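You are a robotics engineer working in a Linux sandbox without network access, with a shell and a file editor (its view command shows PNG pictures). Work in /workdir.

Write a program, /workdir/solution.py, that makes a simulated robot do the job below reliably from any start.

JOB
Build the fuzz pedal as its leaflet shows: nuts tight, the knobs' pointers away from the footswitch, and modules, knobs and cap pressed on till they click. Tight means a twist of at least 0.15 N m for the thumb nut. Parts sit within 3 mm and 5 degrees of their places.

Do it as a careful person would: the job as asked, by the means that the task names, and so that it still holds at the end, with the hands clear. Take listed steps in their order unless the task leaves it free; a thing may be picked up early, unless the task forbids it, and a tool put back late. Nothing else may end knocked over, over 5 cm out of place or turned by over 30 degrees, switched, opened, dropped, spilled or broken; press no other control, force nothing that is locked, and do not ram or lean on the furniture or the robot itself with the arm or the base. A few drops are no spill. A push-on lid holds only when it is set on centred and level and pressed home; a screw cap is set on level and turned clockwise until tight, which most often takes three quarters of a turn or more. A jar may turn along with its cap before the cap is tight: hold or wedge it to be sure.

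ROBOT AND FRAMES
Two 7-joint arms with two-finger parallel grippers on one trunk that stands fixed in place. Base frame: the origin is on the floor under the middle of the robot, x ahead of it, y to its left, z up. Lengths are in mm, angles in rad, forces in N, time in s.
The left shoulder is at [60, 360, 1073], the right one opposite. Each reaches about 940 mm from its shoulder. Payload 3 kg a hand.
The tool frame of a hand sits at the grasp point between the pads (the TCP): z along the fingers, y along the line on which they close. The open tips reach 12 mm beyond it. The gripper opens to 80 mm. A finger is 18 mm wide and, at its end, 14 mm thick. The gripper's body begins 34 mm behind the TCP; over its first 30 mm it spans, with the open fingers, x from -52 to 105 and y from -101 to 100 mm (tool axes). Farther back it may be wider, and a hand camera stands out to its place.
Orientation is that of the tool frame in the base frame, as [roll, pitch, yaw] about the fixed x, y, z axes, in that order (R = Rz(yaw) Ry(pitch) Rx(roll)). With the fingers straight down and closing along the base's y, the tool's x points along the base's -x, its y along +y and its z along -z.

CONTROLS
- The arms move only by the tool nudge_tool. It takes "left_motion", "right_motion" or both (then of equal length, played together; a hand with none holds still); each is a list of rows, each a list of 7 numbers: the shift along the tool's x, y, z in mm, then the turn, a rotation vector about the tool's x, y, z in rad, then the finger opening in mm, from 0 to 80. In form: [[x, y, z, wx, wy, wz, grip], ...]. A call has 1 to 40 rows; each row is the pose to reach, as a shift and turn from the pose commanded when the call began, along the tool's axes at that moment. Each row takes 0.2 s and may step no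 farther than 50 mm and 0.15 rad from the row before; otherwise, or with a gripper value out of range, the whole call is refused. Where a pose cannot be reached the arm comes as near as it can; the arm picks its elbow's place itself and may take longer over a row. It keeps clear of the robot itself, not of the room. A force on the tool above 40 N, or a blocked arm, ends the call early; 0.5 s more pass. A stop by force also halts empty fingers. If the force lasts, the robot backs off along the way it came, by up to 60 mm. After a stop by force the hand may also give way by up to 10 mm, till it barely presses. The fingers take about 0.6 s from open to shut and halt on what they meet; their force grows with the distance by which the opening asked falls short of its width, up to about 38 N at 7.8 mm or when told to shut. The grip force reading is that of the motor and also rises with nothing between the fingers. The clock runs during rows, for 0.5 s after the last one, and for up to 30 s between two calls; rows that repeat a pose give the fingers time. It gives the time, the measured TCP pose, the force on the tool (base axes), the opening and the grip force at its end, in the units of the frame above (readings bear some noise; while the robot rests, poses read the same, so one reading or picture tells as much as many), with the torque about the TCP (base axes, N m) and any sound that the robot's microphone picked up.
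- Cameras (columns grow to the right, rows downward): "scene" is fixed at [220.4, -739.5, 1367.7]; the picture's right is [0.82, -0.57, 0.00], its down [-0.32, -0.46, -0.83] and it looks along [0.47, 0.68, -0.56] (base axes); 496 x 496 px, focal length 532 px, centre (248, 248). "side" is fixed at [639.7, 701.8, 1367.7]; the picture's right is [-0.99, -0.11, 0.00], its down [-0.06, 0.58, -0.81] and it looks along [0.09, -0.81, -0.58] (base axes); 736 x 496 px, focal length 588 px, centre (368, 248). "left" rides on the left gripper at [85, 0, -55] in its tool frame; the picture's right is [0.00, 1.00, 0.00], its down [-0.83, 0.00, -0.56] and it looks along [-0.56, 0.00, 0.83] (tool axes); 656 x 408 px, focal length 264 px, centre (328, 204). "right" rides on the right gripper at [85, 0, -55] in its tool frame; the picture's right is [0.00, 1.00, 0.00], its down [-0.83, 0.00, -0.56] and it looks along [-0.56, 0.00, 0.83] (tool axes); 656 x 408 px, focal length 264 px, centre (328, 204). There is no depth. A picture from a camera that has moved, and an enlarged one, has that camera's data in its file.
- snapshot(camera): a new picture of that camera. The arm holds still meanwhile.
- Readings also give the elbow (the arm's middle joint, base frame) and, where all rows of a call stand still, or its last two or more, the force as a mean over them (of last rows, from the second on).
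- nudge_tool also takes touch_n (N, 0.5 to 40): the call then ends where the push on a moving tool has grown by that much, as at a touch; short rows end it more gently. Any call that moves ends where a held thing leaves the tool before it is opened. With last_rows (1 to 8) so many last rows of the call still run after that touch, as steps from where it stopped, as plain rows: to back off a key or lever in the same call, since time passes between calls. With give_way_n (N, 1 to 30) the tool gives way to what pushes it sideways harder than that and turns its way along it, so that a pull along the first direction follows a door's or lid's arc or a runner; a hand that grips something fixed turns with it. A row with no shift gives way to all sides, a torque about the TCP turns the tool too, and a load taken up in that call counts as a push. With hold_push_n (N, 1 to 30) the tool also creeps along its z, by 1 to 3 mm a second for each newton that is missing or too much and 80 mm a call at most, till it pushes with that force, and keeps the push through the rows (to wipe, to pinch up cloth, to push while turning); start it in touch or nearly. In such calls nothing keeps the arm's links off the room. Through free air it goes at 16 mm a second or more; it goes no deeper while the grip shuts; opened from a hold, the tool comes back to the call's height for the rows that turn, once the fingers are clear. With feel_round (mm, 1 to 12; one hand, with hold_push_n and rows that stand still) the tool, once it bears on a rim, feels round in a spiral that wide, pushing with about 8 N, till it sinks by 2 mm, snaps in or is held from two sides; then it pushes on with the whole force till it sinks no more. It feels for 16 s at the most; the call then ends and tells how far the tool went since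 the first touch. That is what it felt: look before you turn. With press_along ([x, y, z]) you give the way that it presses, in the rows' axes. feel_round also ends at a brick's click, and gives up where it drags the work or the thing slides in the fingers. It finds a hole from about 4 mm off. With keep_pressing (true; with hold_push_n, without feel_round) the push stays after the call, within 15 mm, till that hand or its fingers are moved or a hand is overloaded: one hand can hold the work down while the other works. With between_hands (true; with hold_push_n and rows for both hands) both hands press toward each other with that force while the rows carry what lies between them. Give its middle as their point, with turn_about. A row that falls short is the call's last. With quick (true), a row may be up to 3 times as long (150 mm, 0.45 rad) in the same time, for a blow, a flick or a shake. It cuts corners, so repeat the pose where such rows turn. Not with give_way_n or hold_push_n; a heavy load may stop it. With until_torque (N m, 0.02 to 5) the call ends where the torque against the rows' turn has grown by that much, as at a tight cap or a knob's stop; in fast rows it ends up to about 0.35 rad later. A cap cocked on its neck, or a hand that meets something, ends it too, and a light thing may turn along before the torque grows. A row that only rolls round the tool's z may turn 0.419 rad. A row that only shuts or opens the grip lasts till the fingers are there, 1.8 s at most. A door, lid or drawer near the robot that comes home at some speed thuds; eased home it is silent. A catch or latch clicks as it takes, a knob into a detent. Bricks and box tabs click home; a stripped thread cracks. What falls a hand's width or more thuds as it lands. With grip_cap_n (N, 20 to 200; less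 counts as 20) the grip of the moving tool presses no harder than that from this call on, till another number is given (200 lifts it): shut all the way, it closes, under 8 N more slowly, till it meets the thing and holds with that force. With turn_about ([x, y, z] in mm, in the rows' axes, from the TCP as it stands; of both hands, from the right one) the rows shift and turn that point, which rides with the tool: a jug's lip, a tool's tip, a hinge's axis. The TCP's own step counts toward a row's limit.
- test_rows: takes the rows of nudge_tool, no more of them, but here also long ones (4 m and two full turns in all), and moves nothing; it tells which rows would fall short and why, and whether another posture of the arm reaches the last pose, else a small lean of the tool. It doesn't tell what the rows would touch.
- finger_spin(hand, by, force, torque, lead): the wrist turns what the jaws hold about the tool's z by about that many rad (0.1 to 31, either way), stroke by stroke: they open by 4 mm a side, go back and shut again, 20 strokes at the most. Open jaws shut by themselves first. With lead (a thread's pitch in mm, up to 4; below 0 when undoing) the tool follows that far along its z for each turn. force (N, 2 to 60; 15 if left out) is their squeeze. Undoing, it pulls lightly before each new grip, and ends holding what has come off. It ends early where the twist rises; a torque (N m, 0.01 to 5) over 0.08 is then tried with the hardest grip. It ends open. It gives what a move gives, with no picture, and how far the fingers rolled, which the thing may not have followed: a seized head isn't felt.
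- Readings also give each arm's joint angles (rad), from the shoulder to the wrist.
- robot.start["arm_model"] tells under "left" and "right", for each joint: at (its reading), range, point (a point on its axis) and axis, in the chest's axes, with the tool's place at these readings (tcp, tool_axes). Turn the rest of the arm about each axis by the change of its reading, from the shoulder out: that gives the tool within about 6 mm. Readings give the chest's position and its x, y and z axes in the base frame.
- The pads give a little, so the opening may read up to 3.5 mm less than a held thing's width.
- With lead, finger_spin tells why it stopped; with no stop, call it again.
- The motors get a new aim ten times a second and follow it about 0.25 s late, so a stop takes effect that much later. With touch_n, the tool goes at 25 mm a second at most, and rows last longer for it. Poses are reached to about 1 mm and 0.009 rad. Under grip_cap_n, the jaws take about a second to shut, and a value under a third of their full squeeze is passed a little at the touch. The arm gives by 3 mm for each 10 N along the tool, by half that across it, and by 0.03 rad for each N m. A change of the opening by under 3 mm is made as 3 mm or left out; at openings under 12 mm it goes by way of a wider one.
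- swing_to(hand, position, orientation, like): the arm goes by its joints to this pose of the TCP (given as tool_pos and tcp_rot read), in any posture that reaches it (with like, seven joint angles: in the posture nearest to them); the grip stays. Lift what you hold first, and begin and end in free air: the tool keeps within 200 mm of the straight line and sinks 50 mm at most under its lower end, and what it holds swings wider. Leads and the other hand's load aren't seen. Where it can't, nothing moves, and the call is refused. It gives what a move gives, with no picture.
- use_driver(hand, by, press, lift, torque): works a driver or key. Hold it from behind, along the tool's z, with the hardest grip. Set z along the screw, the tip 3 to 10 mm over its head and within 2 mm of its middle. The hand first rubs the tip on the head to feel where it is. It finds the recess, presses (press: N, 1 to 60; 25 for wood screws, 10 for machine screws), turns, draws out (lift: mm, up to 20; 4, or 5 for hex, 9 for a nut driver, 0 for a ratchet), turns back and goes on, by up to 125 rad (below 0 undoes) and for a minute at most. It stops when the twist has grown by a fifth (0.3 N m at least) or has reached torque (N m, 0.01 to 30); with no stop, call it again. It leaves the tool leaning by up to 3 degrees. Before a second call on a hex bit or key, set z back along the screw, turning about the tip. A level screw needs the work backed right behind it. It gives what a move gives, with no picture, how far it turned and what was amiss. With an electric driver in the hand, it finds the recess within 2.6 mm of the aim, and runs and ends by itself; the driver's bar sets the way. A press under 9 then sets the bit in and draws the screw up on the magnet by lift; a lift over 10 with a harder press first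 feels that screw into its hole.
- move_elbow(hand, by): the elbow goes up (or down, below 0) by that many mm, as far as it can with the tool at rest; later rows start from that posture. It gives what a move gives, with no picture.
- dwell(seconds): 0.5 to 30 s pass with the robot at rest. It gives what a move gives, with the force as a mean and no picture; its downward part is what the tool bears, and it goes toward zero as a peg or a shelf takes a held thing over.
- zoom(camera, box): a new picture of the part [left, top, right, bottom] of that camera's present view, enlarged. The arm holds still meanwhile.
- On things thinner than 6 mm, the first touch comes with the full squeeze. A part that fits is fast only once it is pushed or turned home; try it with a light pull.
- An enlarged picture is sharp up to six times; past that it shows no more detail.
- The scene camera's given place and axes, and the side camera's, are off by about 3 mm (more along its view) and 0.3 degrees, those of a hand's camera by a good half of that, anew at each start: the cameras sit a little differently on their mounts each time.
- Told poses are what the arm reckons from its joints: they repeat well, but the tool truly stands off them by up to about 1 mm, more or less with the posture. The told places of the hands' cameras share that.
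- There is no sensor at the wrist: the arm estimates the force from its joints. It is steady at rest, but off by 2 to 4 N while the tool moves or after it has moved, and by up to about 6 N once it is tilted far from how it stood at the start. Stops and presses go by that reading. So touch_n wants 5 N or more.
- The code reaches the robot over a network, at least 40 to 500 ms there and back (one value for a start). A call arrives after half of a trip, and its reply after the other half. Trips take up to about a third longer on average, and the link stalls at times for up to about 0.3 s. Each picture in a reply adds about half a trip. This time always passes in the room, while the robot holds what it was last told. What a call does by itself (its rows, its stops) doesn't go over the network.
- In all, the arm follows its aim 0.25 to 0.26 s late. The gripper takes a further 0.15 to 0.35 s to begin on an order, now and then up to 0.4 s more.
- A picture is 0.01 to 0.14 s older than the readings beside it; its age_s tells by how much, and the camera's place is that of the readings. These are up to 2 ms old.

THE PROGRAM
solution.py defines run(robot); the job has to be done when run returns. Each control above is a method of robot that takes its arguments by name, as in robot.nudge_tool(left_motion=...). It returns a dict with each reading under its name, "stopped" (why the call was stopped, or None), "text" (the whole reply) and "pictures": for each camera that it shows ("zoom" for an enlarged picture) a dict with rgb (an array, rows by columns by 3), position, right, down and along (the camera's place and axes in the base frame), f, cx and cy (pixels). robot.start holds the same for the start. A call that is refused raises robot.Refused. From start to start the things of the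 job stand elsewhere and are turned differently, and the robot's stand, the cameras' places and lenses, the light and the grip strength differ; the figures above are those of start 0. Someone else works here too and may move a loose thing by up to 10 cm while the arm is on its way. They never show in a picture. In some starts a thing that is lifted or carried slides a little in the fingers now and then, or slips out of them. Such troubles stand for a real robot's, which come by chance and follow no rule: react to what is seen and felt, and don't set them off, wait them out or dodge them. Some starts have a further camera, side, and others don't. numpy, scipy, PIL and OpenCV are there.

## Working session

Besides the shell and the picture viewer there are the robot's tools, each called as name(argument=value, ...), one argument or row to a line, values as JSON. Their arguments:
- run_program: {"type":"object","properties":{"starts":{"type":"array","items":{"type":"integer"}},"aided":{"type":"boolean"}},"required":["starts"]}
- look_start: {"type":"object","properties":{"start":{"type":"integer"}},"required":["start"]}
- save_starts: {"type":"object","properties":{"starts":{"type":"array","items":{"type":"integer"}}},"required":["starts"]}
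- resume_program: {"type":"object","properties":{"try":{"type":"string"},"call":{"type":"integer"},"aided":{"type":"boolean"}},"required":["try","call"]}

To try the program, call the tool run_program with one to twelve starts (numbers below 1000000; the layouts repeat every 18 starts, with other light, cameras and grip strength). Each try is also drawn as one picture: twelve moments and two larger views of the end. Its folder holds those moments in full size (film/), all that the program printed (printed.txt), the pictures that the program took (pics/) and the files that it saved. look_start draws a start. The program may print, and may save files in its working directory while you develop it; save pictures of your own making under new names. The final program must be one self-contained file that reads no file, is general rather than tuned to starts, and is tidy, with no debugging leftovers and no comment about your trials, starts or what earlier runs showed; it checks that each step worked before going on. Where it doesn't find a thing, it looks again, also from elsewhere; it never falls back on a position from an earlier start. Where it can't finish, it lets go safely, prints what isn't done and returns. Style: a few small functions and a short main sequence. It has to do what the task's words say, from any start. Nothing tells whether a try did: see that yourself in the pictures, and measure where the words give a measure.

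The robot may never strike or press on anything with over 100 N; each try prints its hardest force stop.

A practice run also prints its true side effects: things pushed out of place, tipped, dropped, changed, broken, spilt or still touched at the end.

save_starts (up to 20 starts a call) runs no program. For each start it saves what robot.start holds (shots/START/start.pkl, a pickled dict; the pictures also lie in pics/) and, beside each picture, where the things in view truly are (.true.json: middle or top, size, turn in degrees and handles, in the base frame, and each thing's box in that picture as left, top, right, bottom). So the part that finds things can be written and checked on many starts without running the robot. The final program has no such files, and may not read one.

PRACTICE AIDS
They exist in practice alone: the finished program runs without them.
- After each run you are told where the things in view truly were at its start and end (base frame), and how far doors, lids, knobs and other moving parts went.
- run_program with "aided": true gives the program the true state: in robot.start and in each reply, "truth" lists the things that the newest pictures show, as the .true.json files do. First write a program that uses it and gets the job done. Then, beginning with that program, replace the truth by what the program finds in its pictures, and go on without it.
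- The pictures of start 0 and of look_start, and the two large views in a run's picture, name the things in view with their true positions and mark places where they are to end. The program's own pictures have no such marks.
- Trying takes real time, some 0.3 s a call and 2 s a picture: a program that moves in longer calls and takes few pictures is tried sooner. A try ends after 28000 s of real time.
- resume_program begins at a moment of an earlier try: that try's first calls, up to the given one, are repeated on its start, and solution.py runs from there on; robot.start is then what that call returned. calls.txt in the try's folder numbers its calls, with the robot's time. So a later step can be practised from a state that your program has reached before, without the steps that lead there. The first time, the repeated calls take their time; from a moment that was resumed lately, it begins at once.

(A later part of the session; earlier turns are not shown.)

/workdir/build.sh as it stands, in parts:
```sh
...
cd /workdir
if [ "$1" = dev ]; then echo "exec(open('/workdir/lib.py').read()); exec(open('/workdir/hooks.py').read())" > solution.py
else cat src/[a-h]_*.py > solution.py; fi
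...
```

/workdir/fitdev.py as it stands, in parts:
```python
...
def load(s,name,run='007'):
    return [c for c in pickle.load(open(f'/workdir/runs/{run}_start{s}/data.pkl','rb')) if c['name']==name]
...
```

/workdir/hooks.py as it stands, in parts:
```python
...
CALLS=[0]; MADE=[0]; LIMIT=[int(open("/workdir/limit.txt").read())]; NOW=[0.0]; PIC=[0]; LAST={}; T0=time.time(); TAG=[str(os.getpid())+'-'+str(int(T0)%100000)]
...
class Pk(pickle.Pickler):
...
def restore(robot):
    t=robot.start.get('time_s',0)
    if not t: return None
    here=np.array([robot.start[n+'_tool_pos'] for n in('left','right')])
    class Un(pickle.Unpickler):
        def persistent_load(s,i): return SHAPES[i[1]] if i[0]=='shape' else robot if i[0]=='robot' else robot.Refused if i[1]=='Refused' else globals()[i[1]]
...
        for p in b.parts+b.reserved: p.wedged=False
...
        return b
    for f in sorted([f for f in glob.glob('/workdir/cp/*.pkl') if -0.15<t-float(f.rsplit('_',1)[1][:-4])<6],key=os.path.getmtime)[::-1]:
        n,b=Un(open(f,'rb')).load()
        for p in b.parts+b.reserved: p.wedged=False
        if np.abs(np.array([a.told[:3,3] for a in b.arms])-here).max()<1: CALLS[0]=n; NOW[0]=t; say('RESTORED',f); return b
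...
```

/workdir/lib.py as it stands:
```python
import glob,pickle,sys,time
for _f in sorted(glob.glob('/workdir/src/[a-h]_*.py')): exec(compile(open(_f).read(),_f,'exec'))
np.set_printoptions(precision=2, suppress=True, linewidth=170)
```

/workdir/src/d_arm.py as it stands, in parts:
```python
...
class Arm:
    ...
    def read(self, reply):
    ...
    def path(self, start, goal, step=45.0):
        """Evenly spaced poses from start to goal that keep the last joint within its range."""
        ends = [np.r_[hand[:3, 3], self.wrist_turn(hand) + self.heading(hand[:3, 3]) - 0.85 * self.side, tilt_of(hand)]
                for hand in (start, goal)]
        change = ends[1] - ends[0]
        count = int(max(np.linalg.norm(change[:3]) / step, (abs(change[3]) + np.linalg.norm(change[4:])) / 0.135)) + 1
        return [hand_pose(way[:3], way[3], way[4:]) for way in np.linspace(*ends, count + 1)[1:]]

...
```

```bash
cd /workdir; (python t_plan.py 0 1 2 3 4 5 6 7 8 18 19 20 21 22 23 24 25 26 > /tmp/s1.txt &  python t_plan.py 9 10 11 12 13 14 15 16 17 27 28 29 30 31 32 33 34 35 > /tmp/s2.txt; wait); cat /tmp/s1.txt /tmp/s2.txt | cut -c1-260
```

```text
L0 [690.   0.] >yellow(r 0.42 d72) >cap(l 0.00 d79) >red(l 0.42 d42) | case r >board(l 0.08 d143) lid:1.0 2s
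L1 [690.   0.] >yellow(r 0.01 d8 SHIFT) | case r >red(l 0.43 d16) >yellow(r 0.42 d9) 2s
L2 [690.   0.] >nut(l 0.00 d150) >red(r 0.42 d29) | case r >yellow(l 0.34 d36) 2s
L3 [690.   0.] >nut(l 0.00 d154) >cap(l 0.00 d86) >red(l 0.43 d20) | case l >yellow(l 0.42 d12) 2s
L4 [690.  24.] >red(r 0.42 d41) >cap(l 0.01 d63) >yellow(r 0.42 d12) | case l >board(l 0.13 d132) >knob(r 0.15 d31) 2s
L5 [690.  24.] >nut(l 0.00 d119) >yellow(r 0.42 d91) | case r >red(l 0.42 d10) 1s
L6 [690.   0.] >red(r 0.00 d60 SHIFT) >knob(r 0.00 d18) >yellow(l 0.42 d13) | case r >red(r 0.42 d29) >nut(l 0.16 d109) 2s
L7 [690.   0.] >lid(l 0.01 d113) >yellow(l 0.42 d296) >cap(l 0.00 d123) >knob(r 0.00 d118) !!knob[868. -28. 756.] picks=0 lean 0 | case l >board(l 0.12 d150) >red(l 0.30 d120 SHIFT) >red(l 0.42 d10) >knob(r 0.55 d180) 4s
L8 [690.  12.] >red(r 0.42 d72) >yellow(r 0.00 d137 SHIFT) >cap(l 0.00 d94) | case l >yellow(r 0.42 d84) >nut(l 0.15 d96) knob:0.8 3s
L18 [690.   0.] >knob(r 0.00 d47) >red(l 0.42 d42) >yellow(r 0.42 d39) | case r >board(l 0.08 d143) lid:1.0 2s
L19 [690.   0.] >yellow(r 0.41 d15) | case r >red(l 0.43 d16) 1s
L20 [690.  12.] >nut(l 0.00 d64) >red(r 0.42 d50) >yellow(l 0.46 d76) | case r 2s
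L21 [690.   0.] >nut(l 0.00 d77) >cap(l 0.00 d86) >red(l 0.43 d42) | case l >yellow(l 0.42 d8) 2s
L22 [690.  24.] >cap(l 0.01 d63) >red(r 0.42 d31) >yellow(r 0.42 d12) | case l >board(l 0.13 d132) 2s
L23 [690.   0.] >nut(l 0.00 d90) >yellow(l 0.00 d85 SHIFT) >red(l 0.42 d9) | case r >yellow(r 0.42 d80) 2s
L24 [690.   0.] >red(r 0.00 d60 SHIFT) >knob(r 0.00 d48) >yellow(l 0.42 d44) | case r >red(r 0.42 d29) >nut(l 0.30 d145) 2s
L25 [690.   0.] >lid(l 0.01 d113) >yellow(l 0.42 d296) >cap(l 0.00 d138) >knob(r 0.00 d118) !!knob[868. -28. 756.] picks=0 lean 0 | case l >board(l 0.12 d150) >red(l 0.30 d120 SHIFT) >red(l 0.42 d10) >knob(r 0.55 d180) 4s
L26 [690.  12.] >red(r 0.42 d72) >yellow(l 0.42 d110) >cap(l 0.00 d119) | case l >nut(l 0.42 d158) knob:0.8 2s
L9 [690.   0.] >cap(l 0.42 d147) >red(l 0.30 d155 SHIFT) >yellow(r 0.00 d6 SHIFT) | case r >red(l 0.42 d9) >yellow(l 0.42 d43) >knob(r 0.41 d37) 2s
L10 [690.  12.] !!knob[854.  -7. 757.] picks=0 lean 0 >red(r 0.42 d85) >yellow(r 0.00 d10 SHIFT) | case r >yellow(r 0.42 d27) >knob(r 0.55 d175) 2s
L11 [690.  12.] >red(r 0.42 d190) | case l >yellow(l 0.51 d24) >cap(r 0.30 d18) 2s
L12 [690.  24.] >red(l 0.42 d139) >yellow(l 0.42 d59) | case r >board(l 0.01 d117) >nut(l 0.42 d158) 3s
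L13 [690.   0.] >red(r 0.42 d84) >yellow(l 0.42 d24) | case r 2s
L14 [690.  12.] >nut(r 0.01 d94) >red(r 0.42 d57) >yellow(r 0.42 d29) | case l >knob(r 0.00 d20) 3s
L15 [690.  24.] >lid(r 0.09 d129) >nut(r 0.01 d110) >nut(r 0.00 d106) | case l >red(l 0.42 d18) >yellow(l 0.15 d108 SHIFT) >yellow(l 0.42 d10) >knob(r 0.15 d13) knob:0.8 3s
L16 [690.   0.] >red(l 0.42 d32) !!yellow[850.  91. 754.] picks=0 lean 90 | case r >yellow(l 0.30 d127 SHIFT) >yellow(l 0.42 d8) 2s
L17 [690.   0.] >cap(l 0.00 d85) >yellow(r 0.42 d73) | case l >board(l 0.03 d113) >red(l 0.42 d4) lid:0.8 2s
L27 [690.   0.] >cap(l 0.42 d147) >yellow(r 0.00 d6 SHIFT) | case r !!red[896.  33. 753.] picks=0 lean 90 !!red[896.  33. 753.] picks=0 lean 90 !!!red >yellow(l 0.42 d43) >knob(r 0.41 d37) 2s
L28 [690.  12.] >yellow(r 0.42 d105) >red(r 0.00 d18 SHIFT) !!knob[879. -22. 756.] picks=0 lean 0 | case r >red(r 0.42 d98) !!knob[879. -22. 756.] picks=0 lean 0 !!knob[879. -22. 756.] picks=0 lean 0 !!!knob 4s
L29 [690.  12.] >red(r 0.42 d178) | case l >yellow(l 0.01 d8 SHIFT) >yellow(l 0.42 d9) >cap(r 0.30 d18) 2s
L30 [690.  24.] >red(l 0.42 d134) >yellow(r 0.42 d16) | case r >board(l 0.01 d117) >nut(l 0.42 d158) 2s
L31 [690.   0.] >red(r 0.42 d84) >yellow(l 0.42 d96) | case r 1s
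L32 [690.  12.] >nut(r 0.01 d94) >red(r 0.42 d77) >yellow(l 0.42 d4) | case l >knob(r 0.00 d20) 2s
L33 [690.   0.] >lid(r 0.09 d129) >nut(l 0.01 d68) >nut(r 0.00 d93) >knob(l 0.00 d162) | case l >red(l 0.42 d2) >yellow(l 0.01 d61 SHIFT) >yellow(l 0.42 d9) 3s
L34 [690.   0.] >knob(r 0.00 d110) >red(l 0.42 d32) !!yellow[850.  91. 754.] picks=0 lean 90 | case r >yellow(l 0.30 d127 SHIFT) >yellow(l 0.42 d8) 2s
L35 [690.   0.] >cap(l 0.00 d77) >yellow(r 0.42 d73) | case l >board(l 0.03 d113) >red(l 0.42 d4) lid:0.8 2s
```

```bash
cd /workdir; python - <<'EOF'
s=open('/workdir/hooks.py').read()
if 'force.txt' not in s:
    s=s.replace("    for f in sorted([f for f in glob.glob('/workdir/cp/*.pkl')","""    if os.path.exists('/workdir/force.txt'):
        n,b=Un(open(open('/workdir/force.txt').read().strip(),'rb')).load(); b.known=False; CALLS[0]=n
        for p in b.parts+b.reserved: p.wedged=False
        for a in b.arms: a.held=None; a.read(robot.start)
        return b
    for f in sorted([f for f in glob.glob('/workdir/cp/*.pkl')""")
    open('/workdir/hooks.py','w').write(s)
EOF
ls cp | grep "mountbattery_62_11"; ls /workdir/cp/mountbattery_62_11[89]* -t | head -1 > force.txt; cat force.txt; sed -i 's/LIMIT=\[900\]/LIMIT=[int(open("\/workdir\/limit.txt").read())]/' hooks.py; echo 90 > limit.txt; sed -n 76,80p runs/039_start41/calls.txt
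```

```text
mountbattery_62_115.8.pkl
mountbattery_62_119.2.pkl
/workdir/cp/mountbattery_62_119.2.pkl
76 145.3 s nudge_tool
77 146.8 s nudge_tool
78 148.6 s nudge_tool
79 150.0 s nudge_tool
80 151.6 s nudge_tool
```

resume_program(
  try="039_start41",
  call=78,
  aided=true,
)

```text
start 41: the program crashed; ended at 538 s after 90 calls; force stops 0; side effects: none; picture: runs/040_start41/film.png
truly, at the start (base frame, mm): nine volt battery middle [707.0, 377.0, 753.0], turned -5.0 degrees; circuit board middle [785.0, 242.0, 778.0], turned -134.0 degrees; pedal lid middle [823.0, -259.0, 767.0], turned -90.0 degrees; red clipping module middle [603.0, 215.0, 754.0], turned 91.0 degrees; yellow clipping module middle [664.0, -39.0, 754.0], turned -38.0 degrees; thumb nut middle [619.0, -76.0, 754.0], turned -50.0 degrees; thumb nut middle [634.0, 5.0, 754.0], turned -178.0 degrees; pedal knob middle [734.0, -249.0, 756.0], turned 3.0 degrees; pedal knob middle [740.0, -189.0, 756.0], turned 7.0 degrees; pedal knob middle [663.0, -382.0, 756.0], turned 83.0 degrees; footswitch cap middle [765.0, -123.0, 754.0], turned -44.0 degrees; pedal board middle [753.0, -14.0, 748.0], turned -90.0 degrees; pedal case middle [808.0, -14.0, 776.0], turned -90.0 degrees
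truly, at the end (base frame, mm): nine volt battery middle [658.0, 52.0, 775.0], turned -86.0 degrees; circuit board middle [785.0, 242.0, 778.0], turned -134.0 degrees; pedal lid middle [823.0, -259.0, 767.0], turned -90.0 degrees; red clipping module middle [603.0, 215.0, 754.0], turned 91.0 degrees; yellow clipping module middle [604.0, -122.0, 757.0], turned -150.0 degrees; thumb nut middle [633.0, -150.0, 754.0], turned -24.0 degrees; thumb nut middle [663.0, -104.0, 754.0], turned -114.0 degrees; pedal knob middle [734.0, -249.0, 756.0], turned 3.0 degrees; pedal knob middle [740.0, -189.0, 756.0], turned 7.0 degrees; pedal knob middle [663.0, -382.0, 756.0], turned 83.0 degrees; footswitch cap middle [765.0, -123.0, 754.0], turned -44.0 degrees; pedal case middle [691.0, 12.0, 776.0], turned -90.0 degrees; pedal board middle [753.0, -14.0, 748.0], turned -90.0 degrees; pedal leaflet middle [1096.0, 6.0, 873.0], turned -98.0 degrees
call limit
```

```bash
cd /workdir; ls; cat force.txt limit.txt; cat build.sh; wc -l src/*
```

```text
__pycache__
build.sh
collect.py
cp
dev.py
dims.pkl
dims.py
dims2.py
fing.pkl
fing.py
fing2.py
fitdev.py
force.txt
hooks.py
lg.sh
lib.py
limit.txt
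mk_looks.py
mont.py
o1.txt
o2.txt
pics
reach.pkl
runs
shots
solution.py
src
src_bak1
src_bak2
src_bak3
start0
t_bench.py
t_cal.py
t_cal2.py
t_fits.py
t_knob.py
t_loc.py
t_mot.py
t_plan.py
t_reach.py
t_rest.py
t_survey.py
tri.py
v
/workdir/cp/mountbattery_62_119.2.pkl
90
#!/bin/bash
# build.sh final -> self-contained solution.py ; build.sh dev -> logging version
cd /workdir
if [ "$1" = dev ]; then echo "exec(open('/workdir/lib.py').read()); exec(open('/workdir/hooks.py').read())" > solution.py
else cat src/[a-h]_*.py > solution.py; fi
python -m py_compile solution.py && wc -l solution.py
  200 src/a_geom.py
  174 src/b_parts.py
  192 src/c_view.py
  238 src/d_arm.py
  109 src/e_find.py
  189 src/f_plan.py
  182 src/g_bench.py
  210 src/h_job.py
 1494 total
```

```bash
cd /workdir; cat src/a_geom.py src/b_parts.py src/c_view.py
```

```text
import re
from collections import namedtuple
from contextlib import suppress
from copy import copy
from itertools import islice, product

import cv2
import numpy as np
from scipy import ndimage
from scipy.optimize import linprog
from scipy.spatial.transform import Rotation

UP = np.array([0.0, 0.0, 1.0])


class Trouble(Exception):
    """A step did not go as planned."""


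class Stuck(Exception):
    """The job cannot be finished."""


def required(value, lack):
    if not value:
        raise Trouble(lack)
    return value


# ---------------------------------------------------------------- poses

def unit(v):
    return v / (np.linalg.norm(v, axis=-1, keepdims=True) + 1e-12)


def frame(place=(0, 0, 0), turn=(0, 0, 0)):
    """4 x 4 pose from a position and a rotation vector."""
    pose = np.eye(4)
    pose[:3, :3] = Rotation.from_rotvec(turn).as_matrix()
    pose[:3, 3] = place
    return pose


def level(place, yaw=0.0):
    return frame(place, yaw * UP)


def apply(pose, points):
    return np.asarray(points, float) @ pose[:3, :3].T + pose[:3, 3]


def inverse(pose):
    return np.linalg.inv(pose)


def turn_of(pose):
    return Rotation.from_matrix(pose[:3, :3]).as_rotvec()


def angle_between(pose, other):
    return np.linalg.norm(turn_of(inverse(pose) @ other))


def yaw_of(pose):
    return np.arctan2(pose[1, 0] - pose[0, 1], pose[0, 0] + pose[1, 1])


def lean_of(pose):
    return np.arccos(np.clip(pose[2, 2], -1, 1))


def shifted(pose, by):
    return frame(by) @ pose


def turned(pose, turn):
    """The pose turned about its own origin by a rotation vector in base axes."""
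    result = frame(turn=turn) @ pose
    result[:3, 3] = pose[:3, 3]
    return result


def squared(pose):
    """The pose tipped till its steepest axis is plumb."""
    axis = pose[:3, np.abs(pose[2, :3]).argmax()]
    return turned(pose, Rotation.align_vectors(np.sign(axis[2]) * UP, axis)[0].as_rotvec())


# ---------------------------------------------------------------- shapes

class Solid:
    """Convex body between two rings of corners, with points sampled along its edges."""

    def __init__(self, low, high, colour, rounding=0.0, smooth=False, flat=0):
        low, high = np.array(low, float), np.array(high, float)
        self.low, self.high, self.colour, self.flat = low, high, colour, flat
        self.corners = np.vstack([low, high])
        ahead = np.roll(np.arange(len(low)), -1)
        sides = unit(np.cross(low[ahead] - low, high - low))
        self.normals = np.vstack([sides, UP, -UP])
        self.reach = (self.normals @ self.corners.T).max(axis=1)
        step = np.clip(np.ptp(self.corners, axis=0).max() / 24, 0.8, 3.0)
        self.edges = []
        for i, j in enumerate(ahead):
            if flat:
                self.sample(high[i], high[j], flat * UP, flat * UP, 0.0, True, step)
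                continue
            self.sample(high[i], high[j], sides[i], UP, rounding, True, step)
            self.sample(low[i], low[j], sides[i], -UP, rounding, True, step)
            self.sample(low[j], high[j], sides[i], sides[j], rounding * (not smooth), not smooth, step)

    def sample(self, start, end, face, other, rounding, crease, step):
        length = np.linalg.norm(end - start)
        count = max(1, round(length / step))
        inset = rounding * (face + other) / (1 + face @ other)
        for share in (np.arange(count) + 0.5) / count:
            point = start + share * (end - start) - inset
            self.edges.append([*point, *(end - start) / length, *face, *other, rounding, crease, length / count])

    def filling(self, step):
        """Points spread through the body."""
        limits = zip(self.corners.min(axis=0), self.corners.max(axis=0))
        axes = [np.linspace(low, high, int(np.ceil((high - low) / step)) + 1) for low, high in limits]
        points = np.stack(np.meshgrid(*axes), axis=-1).reshape(-1, 3)
        return np.vstack([self.corners, points[(points @ self.normals.T < self.reach + 0.01).all(axis=1)]])

    def blocks(self, points, eye):
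        """Which of the points this body hides from the eye."""
        room = self.reach - 0.1 - points @ self.normals.T
        rate = (eye - points) @ self.normals.T
        share = room / np.where(np.abs(rate) < 1e-9, 1e-9, rate)
        enter = np.where(rate < 0, share, 0).max(axis=1)
        return np.maximum(enter, 0) < np.where(rate >= 0, share, 1).min(axis=1)


def box(x, y, z, colour, rounding=0.0, flat=0):
    """Box between the limits x, y and z; flat makes it a mere marking that faces up (1) or down (-1)."""
    (x0, x1), (y0, y1) = sorted(x), sorted(y)
    ring = [(x0, y0), (x1, y0), (x1, y1), (x0, y1)]
    return Solid([(*c, z[0]) for c in ring], [(*c, z[1]) for c in ring], colour, rounding, flat=flat)


def rod(x, y, radius, z, colour, rounding=0.0, sides=24, top=None, flat=0):
    """Upright cylinder or, with another radius at its top, a cone."""
    angles = (np.arange(sides) + 0.5) * 2 * np.pi / sides
    rings = [[(x + r * np.cos(a), y + r * np.sin(a), height) for a in angles]
             for r, height in ((radius, z[0]), (top or radius, z[1]))]
    return Solid(*rings, colour, rounding, smooth=sides > 12, flat=flat)


def hole(x, y, radius, z, facing=1):
    return rod(x, y, radius, (z - 0.01, z), None, flat=facing)


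class Shape:
    """A rigid thing made of solids."""

    def __init__(self, solids):
        self.solids = solids
        self.bodies = [solid for solid in solids if not solid.flat]
        self.edges = np.vstack([solid.edges for solid in solids])
        self.owner = np.concatenate([[i] * len(solid.edges) for i, solid in enumerate(solids)])
        self.rank = np.arange(len(self.edges)) * 0.618034 % 1
        self.corners = np.vstack([solid.corners for solid in solids])
        self.middle = (self.corners.min(axis=0) + self.corners.max(axis=0)) / 2
        self.radius = np.linalg.norm(self.corners - self.middle, axis=1).max()
        self.filling = np.vstack([solid.filling(np.clip(self.radius / 12, 3, 20)) for solid in self.bodies])
        self.patches = [(solid.colour, 0.7 * corner + 0.3 * solid.corners.mean(axis=0)) for solid in solids
                        if solid.colour for corner in solid.corners[::len(solid.corners) // 8]]

    def nears(self, points, margin):
        """Whether any of the points lies within a margin of the shape."""
        return any((points @ solid.normals.T < solid.reach + margin).all(axis=1).any() for solid in self.bodies)

    def hides(self, pose, points, eye):
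        back = inverse(pose)
        points, eye = apply(back, points), apply(back, eye)
        hidden = np.zeros(len(points), bool)
        near = np.linalg.norm(np.cross(unit(points - eye), self.middle - eye), axis=1) < self.radius
        for solid in self.bodies if near.any() else ():
            hidden[near] |= solid.blocks(points[near], eye)
        return hidden

    def contours(self, pose, eye, gap):
        """Edge points seen from the eye, about gap apart, with their directions and sharpness."""
        eye = apply(inverse(pose), eye)
        point, along, face, other = (self.edges[:, i:i + 3] for i in (0, 3, 6, 9))
        rounding, crease = self.edges[:, 12:13], self.edges[:, 13] > 0
        view = unit(eye - point)
        facing = [(side * view).sum(axis=1) > 0 for side in (face, other)]
        outline = facing[0] != facing[1]
        across = unit(np.cross(along, view))
        across *= np.sign((across * (face + other)).sum(axis=1, keepdims=True))
        point = point + rounding * np.where(outline[:, None], across, unit(face + other))
        index = np.flatnonzero((outline | (facing[0] & crease)) & (self.rank * gap < self.edges[:, 14]))
        for i, solid in enumerate(self.solids):
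            if not solid.flat:
                index = index[~solid.blocks(point[index], eye) | (self.owner[index] == i)]
        sharp = np.where(outline, 1, 1 / (1 + (rounding[:, 0] / 0.8) ** 4))
        return apply(pose, point[index]), along[index] @ pose[:3, :3].T, sharp[index]


# ---------------------------------------------------------------- the kit
# Every part has its origin in the middle of its underside, z up. In the pedal, x runs from
# the footswitch to the knobs and y to the left.

STUDS = [(2.0, 60.5), (2.0, -60.5)]
SHAFTS = [(40.0, 42.0), (40.0, 0.0), (40.0, -42.0)]
SWITCH = (-37.0, 0.0)
SOCKETS = {"red": (16.0, 21.0), "yellow": (16.0, -21.0)}


def peg(place, radius, tip, z):
    """A rod that narrows to its tip."""
    return [rod(*place, radius, z[:2], None), rod(*place, radius, z[1:], None, top=tip)]


def stud_solids(base):
    return [solid for stud in STUDS for solid in peg(stud, 2.55, 1.55, np.add(base, (39, 54.4, 55.9)))]


def shaft_solids(base):
    z = np.add(base, (12.8, 21.3, 32.3, 33.6, 42, 44))
    solids = [rod(*SWITCH, 6, z[[1, 3]], None), *peg(SWITCH, 3.5, 2.7, z[3:])]
    for shaft in SHAFTS:
        solids += [rod(*shaft, 3.85, z[[0, 2]], None), *peg(shaft, 2.85, 2.25, z[[2, 4, 5]])]
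    return solids


def case_solids():
    solids = [box((-58, 58), (-70, 70), (0.5, 6), "orange"), rod(*SWITCH, 4, (6, 12), None)]
    for side in (-1, 1):
        solids += [box((-60, 60), (side * 69.3, side * 72.5), (0, 39), "orange", 0.8),
                   box((side * 56.8, side * 60), (-72.5, 72.5), (0, 39), "orange", 0.8),
                   rod(16, side * 44, 4, (6, 12), None), rod(16, side * 44, 1.5, (12, 19), None),
                   rod(48, side * 44, 4, (6, 12), None),
                   box((-29.7 + side * 24.5, -29.7 + side * 26.5), (22, 54), (6, 14), None)]
        solids += [box((x, x + 10), (38 + side * 14, 38 + side * 16), (6, 14), None) for x in (-54.2, -15.2)]
    return solids + [rod(*stud, 6, (6, 39), None) for stud in STUDS] + stud_solids(0)


def board_solids():
    solids = [box((4.1, 53.8), (-51.8, 51.8), (0, 1.8), "green"), box((-50.8, 4.1), (-13.9, 13.9), (0, 1.8), "green"),
              box((-46, -28), (-9, 9), (1.8, 21.3), "blue", 0.5), hole(16, 44, 2.2, 1.8), hole(16, -44, 2.2, 1.8),
              *(rod(*shaft, 8.1, (1.8, 12.8), None) for shaft in SHAFTS), *shaft_solids(0)]
    for colour, (x, y) in SOCKETS.items():
        for side in (-1, 1):
            solids += [box((x + side * 6.3, x + side * 8.4), (y - 10.45, y + 10.45), (1.8, 6.7), colour),
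                       box((x - 6.3, x + 6.3), (y + side * 8.35, y + side * 10.45), (1.8, 6.7), colour)]
    return solids


def lid_solids(bottom):
    return [box((-60, 60), (-72.5, 72.5), (bottom, 3), "orange"), box((-3, 7), (-20, 20), (3, 21.5), None, 1.5),
            hole(*SWITCH, 7.25, 3), *(hole(*shaft, 5.2, 3) for shaft in SHAFTS),
            *(hole(*stud, 2.95, 3) for stud in STUDS)]


def mat_solids():
    rests = [((74, 130), 210), ((0, 130), 237), ((0, 130), 253), ((74, 130), 280), ((20, 120), -215), ((20, 120), -275)]
    return [box((-172.5, 172.5), (-367.5, 367.5), (-8, 0), "grey")] + [box(x, (y - 4, y + 4), (0, 8), None) for x, y in rests]


SHAPES = {
    "mat": Shape(mat_solids()),
    "case": Shape(case_solids()),
    "board": Shape(board_solids()),
    "lid": Shape(lid_solids(0)),
    "shut case": Shape(lid_solids(-39) + stud_solids(-39) + shaft_solids(-27)),
    "battery": Shape([box((-24, 8), (-13.2, 13.2), (0, 17.1), "blue", 1.4),
                      box((8, 21.4), (-13.2, 13.2), (0, 17.1), "pale", 1.4)]),
    "red": Shape([box((-6.05, 6.05), (-8, 8), (0, 19), "red", 1.2)]),
    "yellow": Shape([box((-6.05, 6.05), (-8, 8), (0, 19), "yellow", 1.2)]),
    "nut": Shape([rod(0, 0, 12.55, (4, 13), "yellow", sides=12), rod(0, 0, 5, (0, 4), None), hole(0, 0, 2.8, 13)]),
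    "knob": Shape([rod(0, 0, 9.4, (0, 16.5), "dark", 1.1),
                   box((0.9, 8.9), (-0.85, 0.85), (16.5, 16.6), "pale", flat=1), hole(0, 0, 3.1, 0, -1)]),
    "cap": Shape([rod(0, 0, 12.05, (0, 13.2), "pale", 1.0)]),
}
# For each part, in the leaflet's order: what it sits on, its places in the pedal, how far over
# a place it begins to engage and how far over it it first bears, and what makes it fast.
Seat = namedtuple("Seat", "owner places entry bears fixing")
SEATS = {"battery": Seat("case", [(-29.75, 38, 6)], 8, 2, None),
         "board": Seat("case", [(0, 0, 12)], 7, 0, None),
         "red": Seat("board", [(*SOCKETS["red"], 13.8)], 5, 0.2, "snap"),
         "yellow": Seat("board", [(*SOCKETS["yellow"], 13.8)], 5, 0.2, "snap"),
         "lid": Seat("case", [(0, 0, 39)], 17, 0, None),
         "nut": Seat("lid", [(*stud, 42) for stud in STUDS], 14, 5.2, "thread"),
         "knob": Seat("lid", [(*shaft, 44) for shaft in SHAFTS], 12, 1.2, "snap"),
         "cap": Seat("lid", [(*SWITCH, 46.2)], 10, 1.2, "snap")}
KIT = ["case", "lid", "board", "battery", "nut", "nut", "red", "yellow", "cap", "knob", "knob", "knob"]
MAIN_COLOUR = {"case": "orange", "lid": "orange", "board": "green", "battery": "blue", "red": "red",
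               "yellow": "yellow", "nut": "yellow", "cap": "pale", "knob": "dark"}


def spins(count, repeats=1):
    """Turns about z, evenly spread over the share of a circle after which a part looks the same."""
    return [level((0, 0, 0), 2 * np.pi * i / count / repeats) for i in range(count)]


UPRIGHT, LYING, EDGEWAYS = frame(), frame(turn=(0, np.pi / 2, 0)), frame(turn=(np.pi / 2, 0, 0))
MODULE_RESTS = [spin @ rest for spin in spins(12, 2) for rest in (LYING, UPRIGHT, EDGEWAYS)]
RESTS = {"case": spins(90), "lid": spins(90), "board": spins(72), "battery": spins(48),
         "red": MODULE_RESTS, "yellow": MODULE_RESTS, "nut": spins(2, 12), "cap": spins(1),
         "knob": spins(24) + [spin @ LYING @ roll for spin in spins(24) for roll in spins(3)]}
# The poses in which a part looks the same. A module does so upside down, but snaps in only one way up.
FLIP = frame((0, 0, 19), (0, np.pi, 0))
MODULE_TWINS = spins(2) + [spin @ FLIP for spin in spins(2)]
TWINS = {"red": MODULE_TWINS, "yellow": MODULE_TWINS, "nut": spins(12), "cap": spins(12)}


def resting(shape, turn, place):
    """The pose of a shape that is turned so, with its middle over the place and its lowest point on it."""
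    corners = apply(turn, shape.corners)
    return shifted(turn, place - np.r_[apply(turn, shape.middle)[:2], corners[:, 2].min()])


class Part:
    def __init__(self, kind, pose):
        self.kind, self.shape, self.pose, self.twins = kind, SHAPES[kind], pose, TWINS.get(kind, [UPRIGHT])
        self.mounted = self.covered = self.wedged = False

    def at(self, pose):
        moved = copy(self)
        moved.pose = pose
        return moved

    @property
    def ends(self):
        """One twin for each end that may be the upper one."""
        return {round(twin[2, 2]): twin for twin in self.twins}.values()

    @property
    def middle(self):
        return apply(self.pose, self.shape.middle)


class Relief:
    """The height of whatever stands on the table, on a grid of 2 mm, with a slope for the leaflet behind the mat."""

    def __init__(self, mat, parts):
        behind = np.arange(350, 1150, 2) - mat.pose[0, 3] - 230
        self.heights = np.tile(mat.pose[2, 3] - 8 + 2 * behind.clip(0), (800, 1)).astype(np.float32)
        bodies = [apply(part.pose, solid.corners) for part in [mat, *parts] for solid in part.shape.bodies]
        for corners in sorted(bodies, key=lambda corners: corners[:, 2].max()):
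            cv2.fillConvexPoly(self.heights, cv2.convexHull(self.cells(corners)), corners[:, 2].max())
        self.grown = {}

    @staticmethod
    def cells(points):
        return np.clip(np.round((points[..., :2] - (350, -800)) / 2), 0, (399, 799)).astype(np.int32)

    def under(self, points, margin=0):
        """The greatest height within the margin around each point."""
        if margin not in self.grown:
            disc = cv2.getStructuringElement(cv2.MORPH_ELLIPSE, (margin | 1, margin | 1))
            self.grown[margin] = cv2.dilate(self.heights, disc)
        cells = self.cells(points)
        return self.grown[margin][cells[..., 1], cells[..., 0]]

    def clearance(self, points, margin):
        return (points[..., 2] - self.under(points, margin)).min(axis=-1)

    def support(self, shape, pose):
        """The pose tipped and lowered till the shape rests on the relief."""
        centre, points = apply(pose, shape.middle), apply(pose, shape.filling)
        x, y, _ = (points - centre).T
        rise, *tilt = linprog([1, 0, 0], np.c_[-np.ones(len(x)), -y, x], points[:, 2] - self.under(points),
                              bounds=[(None, None), (-0.5, 0.5), (-0.5, 0.5)]).x
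        return frame(centre + rise * UP, (*tilt, 0)) @ shifted(pose, -centre)

    def settle(self, part):
        """The pose of a resting part, with the small error in its seen height taken out."""
        gap = self.clearance(apply(part.pose, part.shape.filling), 0)
        return shifted(part.pose, -np.clip(gap, -2.5, 2.5) * UP)


# ---------------------------------------------------------------- pictures

class View:
    """A picture with its camera's pose and whatever stands in front of it."""

    def __init__(self, rgb, f, centre, pose, grey, screens=()):
        self.rgb, self.f, self.centre, self.pose, self.grey = rgb, f, np.array(centre), pose, grey
        self.eye, self.size, self.screens = pose[:3, 3], np.array(rgb.shape[1::-1]), list(screens)
        red, green, blue = cv2.split(np.log(rgb.astype(np.float32) + 20))
        tones = cv2.merge([(red + green + blue) * 0.2, red - green, (red + green) / 2 - blue])
        self.tones = cv2.GaussianBlur(tones, (0, 0), 0.8)

    def project(self, points):
        local = (points - self.eye) @ self.pose[:3, :3]
        return self.centre + self.f * local[..., :2] / np.maximum(local[..., 2:], 1.0)

    def scale(self, point):
        """Pixels per millimetre at a point."""
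        return self.f / max((point - self.eye) @ self.pose[:3, 2], 1.0)

    def ground(self, pixels, height):
        """Where the rays through pixels meet the level plane at a height."""
        slope = (np.asarray(pixels, float) - self.centre) / self.f
        rays = slope @ self.pose[:3, :2].T + self.pose[:3, 2]
        return self.eye + rays * (height - self.eye[2]) / np.minimum(rays[..., 2:], -1e-3)

    def window(self, point, half, grain):
        """The square that reaches half around a point, at one pixel for each grain millimetres."""
        factor, side = 1 / (grain * self.scale(point)), 2 * int(half / grain) + 1
        shift = side // 2 - factor * self.project(point)
        smooth = cv2.GaussianBlur(self.rgb, (0, 0), max(0.4 / factor, 0.3))
        rgb = cv2.warpAffine(smooth, np.c_[factor * np.eye(2), shift], (side, side), borderMode=cv2.BORDER_REPLICATE)
        return View(rgb, self.f * factor, self.centre * factor + shift, self.pose, self.grey, self.screens)

    def shows(self, points, margin=3):
        pixels = self.project(points)
        seen = ((pixels > margin) & (pixels < self.size - 1 - margin)).all(axis=1)
        for shape, pose in self.screens:
            seen[seen] = ~shape.hides(pose, points[seen], self.eye)
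        return seen

    def colours(self, grain):
        """Masks of the kit's colours, judged against the grey of the mat."""
        smooth = cv2.GaussianBlur(self.rgb.astype(np.float32), (0, 0), 1.0)
        red, green, blue = cv2.split(np.log((smooth + 8) / (self.grey + 8)))
        redness, yellowness, light = red - green, green - blue, (red + green + blue) / 3
        coarse = cv2.resize(light, None, fx=grain / 6, fy=grain / 6, interpolation=cv2.INTER_AREA)
        light = light - cv2.resize(ndimage.median_filter(coarse, 9), light.shape[::-1])
        neutral = (np.abs(redness) < 0.23) & (np.abs(yellowness + 0.08) < 0.25)
        return {"orange": (redness > 0.48) & (redness < 0.92) & (yellowness < 0.8), "red": redness > 0.8,
                "yellow": (yellowness > 0.7) & (redness > 0) & (redness < 0.55),
                "green": (redness < -0.14) & (yellowness > 0.15), "blue": (yellowness < -0.14) & (redness < 0.2),
                "pale": neutral & (light > 0.2), "dark": neutral & (light < -0.1),
                "grey": np.hypot(redness, yellowness) < 0.12}

    def contours(self, shape, pose, gap=0.0):
        """Visible edge points of a shape, their pixels, the normals there and their sharpness."""
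        points, along, sharp = shape.contours(pose, self.eye, gap)
        seen = self.shows(points)
        pixels = self.project(points[seen])
        tangent = unit(self.project(points[seen] + 0.1 * along[seen]) - pixels)
        return points[seen], pixels, tangent[:, ::-1] * (1, -1), sharp[seen]

    def edge_offsets(self, pixels, normals, reach):
        """For each pixel, how far along its normal the likeliest edge lies, and its contrast."""
        steps = np.arange(-np.ceil(reach) - 2, np.ceil(reach) + 2.1, 0.5)
        profile = 0
        for aside in (-1.5, 0.0, 1.5):
            middle = pixels + aside * normals[:, ::-1] * (1, -1)
            grid = (middle[:, None] + steps[:, None] * normals[:, None]).astype(np.float32)
            profile += cv2.remap(self.tones, grid, None, cv2.INTER_LINEAR, borderMode=cv2.BORDER_REPLICATE) / 3
        slope = np.linalg.norm(profile[:, 4:] - profile[:, :-4], axis=2)
        before, at, after, steps = slope[:, :-2], slope[:, 1:-1], slope[:, 2:], steps[3:-3]
        merit = np.sqrt(at) * (at >= before) * (at > after) * np.exp(-(steps / reach) ** 2)
        rows, best = np.arange(len(pixels)), merit.argmax(axis=1)
        before, at, after = before[rows, best], at[rows, best], after[rows, best]
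        fraction = np.clip((after - before) / (4 * at - 2 * before - 2 * after + 1e-9), -1, 1)
        return steps[best] + 0.5 * fraction, at * (merit[rows, best] > 0)


def fit(shape, pose, views, spread, reach=2.5, axes=np.eye(3)):
    """Moves a shape till its edges lie on those in the views; gives its pose and how well it matches.

    spread tells how far the given pose may be off, in mm along and in rad about the axes."""
    centre, stiffness = apply(pose, shape.middle), 1 / np.square(spread)
    change, fitted = np.zeros(6), pose
    for reach in np.geomspace(reach, 0.4, 8):
        normal, pull, matches = np.diag(stiffness), -stiffness * change, []
        for view in views:
            scale = view.scale(centre)
            points, pixels, normals, sharp = view.contours(shape, fitted, 2 / scale)
            if len(points) < 8:
                continue
            offsets, contrast = view.edge_offsets(pixels, normals, max(1.5, reach * scale))
            grain, strength = max(0.15, 0.35 / scale), np.clip(contrast / 0.1, 0, 1) ** 2
            weight = strength * sharp / (1 + (offsets / max(0.6, 0.4 * reach * scale)) ** 2) ** 2
            weight *= 60 / max(len(points), 120) / grain ** 2
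            lean = ((pixels - view.centre) * normals).sum(axis=1) / view.f
            across = np.c_[normals, -lean] @ view.pose[:3, :3].T
            rates = np.hstack([across @ axes, np.cross(points - centre, across) @ axes])
            normal = normal + rates.T @ (rates * weight[:, None])
            pull = pull + rates.T @ (weight * offsets / scale)
            near = np.abs(offsets) < (2 + shape.radius / 70) * grain * scale
            matches.append(strength * near @ sharp / max(sharp.sum(), 20))
        change = change + np.linalg.solve(normal, pull)
        fitted = frame(centre + axes @ change[:3], axes @ change[3:]) @ shifted(pose, -centre)
    return fitted, min(matches, default=0)


def best_fit(shape, guesses, *details):
    return max((fit(shape, guess, *details) for guess in guesses), key=lambda result: result[1])


def sweep(shape, pose, view, spans, axes=np.eye(3)):
    """Slides a shape along the first two axes and turns it about the third to where it lies most on edges.

    It tries a grid of poses for each of the spans in turn."""
    for span in spans:
        centre, steps, options = apply(pose, shape.middle), np.linspace(-span, span, 21), [(0, pose)]
        points, _, normals, sharp = view.contours(shape, pose, 5 / view.scale(centre))
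        blur = span * view.scale(centre) / 25
        smooth = cv2.GaussianBlur(view.tones, (0, 0), blur) * np.hypot(blur, 2)
        slopes = [cv2.Sobel(smooth, -1, *way, ksize=3) / 4 for way in ((1, 0), (0, 1))]
        shifts = np.array(list(product(steps, steps))) @ axes[:, :2].T
        for step in steps if len(points) else ():
            turn = frame(centre, step / shape.radius * axes[:, 2]) @ frame(-centre)
            pixels = view.project(apply(turn, points) + shifts[:, None]).astype(np.float32)
            across = sum(cv2.remap(slope, pixels, None, cv2.INTER_LINEAR) * normal[:, None]
                         for slope, normal in zip(slopes, normals.T))
            contrast = (across ** 2).sum(axis=2)
            ratings = contrast / (contrast + 0.01) @ sharp
            options.append((ratings.max(), shifted(turn @ pose, shifts[ratings.argmax()])))
        _, pose = max(options, key=lambda option: option[0])
    return pose


class Search:
    """Slides poses of a shape over a view, by span at most, and rates them by edges and colours."""

    def __init__(self, shape, view, middle, span):
        self.shape, self.grain = shape, max(0.7, shape.radius / 45)
        self.view = view.window(middle, 1.15 * shape.radius + span + 4 * self.grain, self.grain)
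        self.slide = int(span / self.grain)
        slopes = [cv2.Sobel(self.view.tones, cv2.CV_32F, *way, ksize=3) / 4 for way in ((1, 0), (0, 1))]
        maps = self.view.colours(self.grain)
        for way, angle in enumerate(np.arange(8) * np.pi / 8):
            slope = np.linalg.norm(slopes[0] * np.cos(angle) + slopes[1] * np.sin(angle), axis=2)
            maps[way] = slope / (slope + 0.1)
        self.maps = {name: np.pad(values.astype(np.float32), self.slide) for name, values in maps.items()}

    def mean(self, names, pixels):
        side, spots = 2 * self.slide + 1, np.clip(pixels.round().astype(int), 0, self.view.size - 1)
        return sum(self.maps[name][v:v + side, u:u + side] for name, (u, v) in zip(names, spots)) / max(len(names), 8)

    def rate(self, pose):
        """The best rating of a pose, and the pose slid to where it earns that."""
        view, centre = self.view, apply(pose, self.shape.middle)
        _, pixels, normals, _ = view.contours(self.shape, pose, 2.5 * self.grain)
        ways = np.round(np.arctan2(normals[:, 1], normals[:, 0]) * 8 / np.pi).astype(int) % 8
        colours, patches = zip(*self.shape.patches)
        rating = self.mean(ways, pixels) + 0.6 * self.mean(colours, view.project(apply(pose, patches)))
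        shift = np.array(np.unravel_index(rating.argmax(), rating.shape))[::-1] - self.slide
        return rating.max(), shifted(pose, view.ground(view.project(centre) + shift, centre[2]) - centre)

    def best(self, poses):
        return max(map(self.rate, poses), key=lambda entry: entry[0])

    def leaders(self, poses):
        """The few best rated poses that differ in their turn."""
        rated, kept = sorted(map(self.rate, poses), key=lambda entry: -entry[0]), []
        for rating, pose in rated:
            if rating > rated[0][0] - 0.1 and all(angle_between(pose, other) > 0.6 for _, other in kept):
                kept.append((rating, pose))
        return kept[:3]

    def prop(self, pose, relief):
        """The best rating and pose near the given one in which the shape rests on a relief."""
        for _ in range(3):
            rating, pose = self.best(relief.support(self.shape, turned(pose, yaw * UP)) for yaw in (-0.06, 0, 0.06))
        return rating, pose

    def climb(self, rating, pose):
        """Tilts, turns and raises a pose for as long as its rating grows."""
        for step in np.array([3, 3, 1.5, 1.5, 1.5, 1.5, 1]) * self.grain:
            centre = apply(pose, self.shape.middle)
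            turns = [frame(centre, axis * step / self.shape.radius * 1.5) @ shifted(pose, -centre)
                     for axis in np.vstack([np.eye(3), -np.eye(3)])]
            raised = [shifted(pose, way * step * unit(self.view.eye - centre)) for way in (-2, 2)]
            rating, pose = self.best([pose] + turns + (raised if self.shape.radius > 20 else []))
        return rating, pose
```

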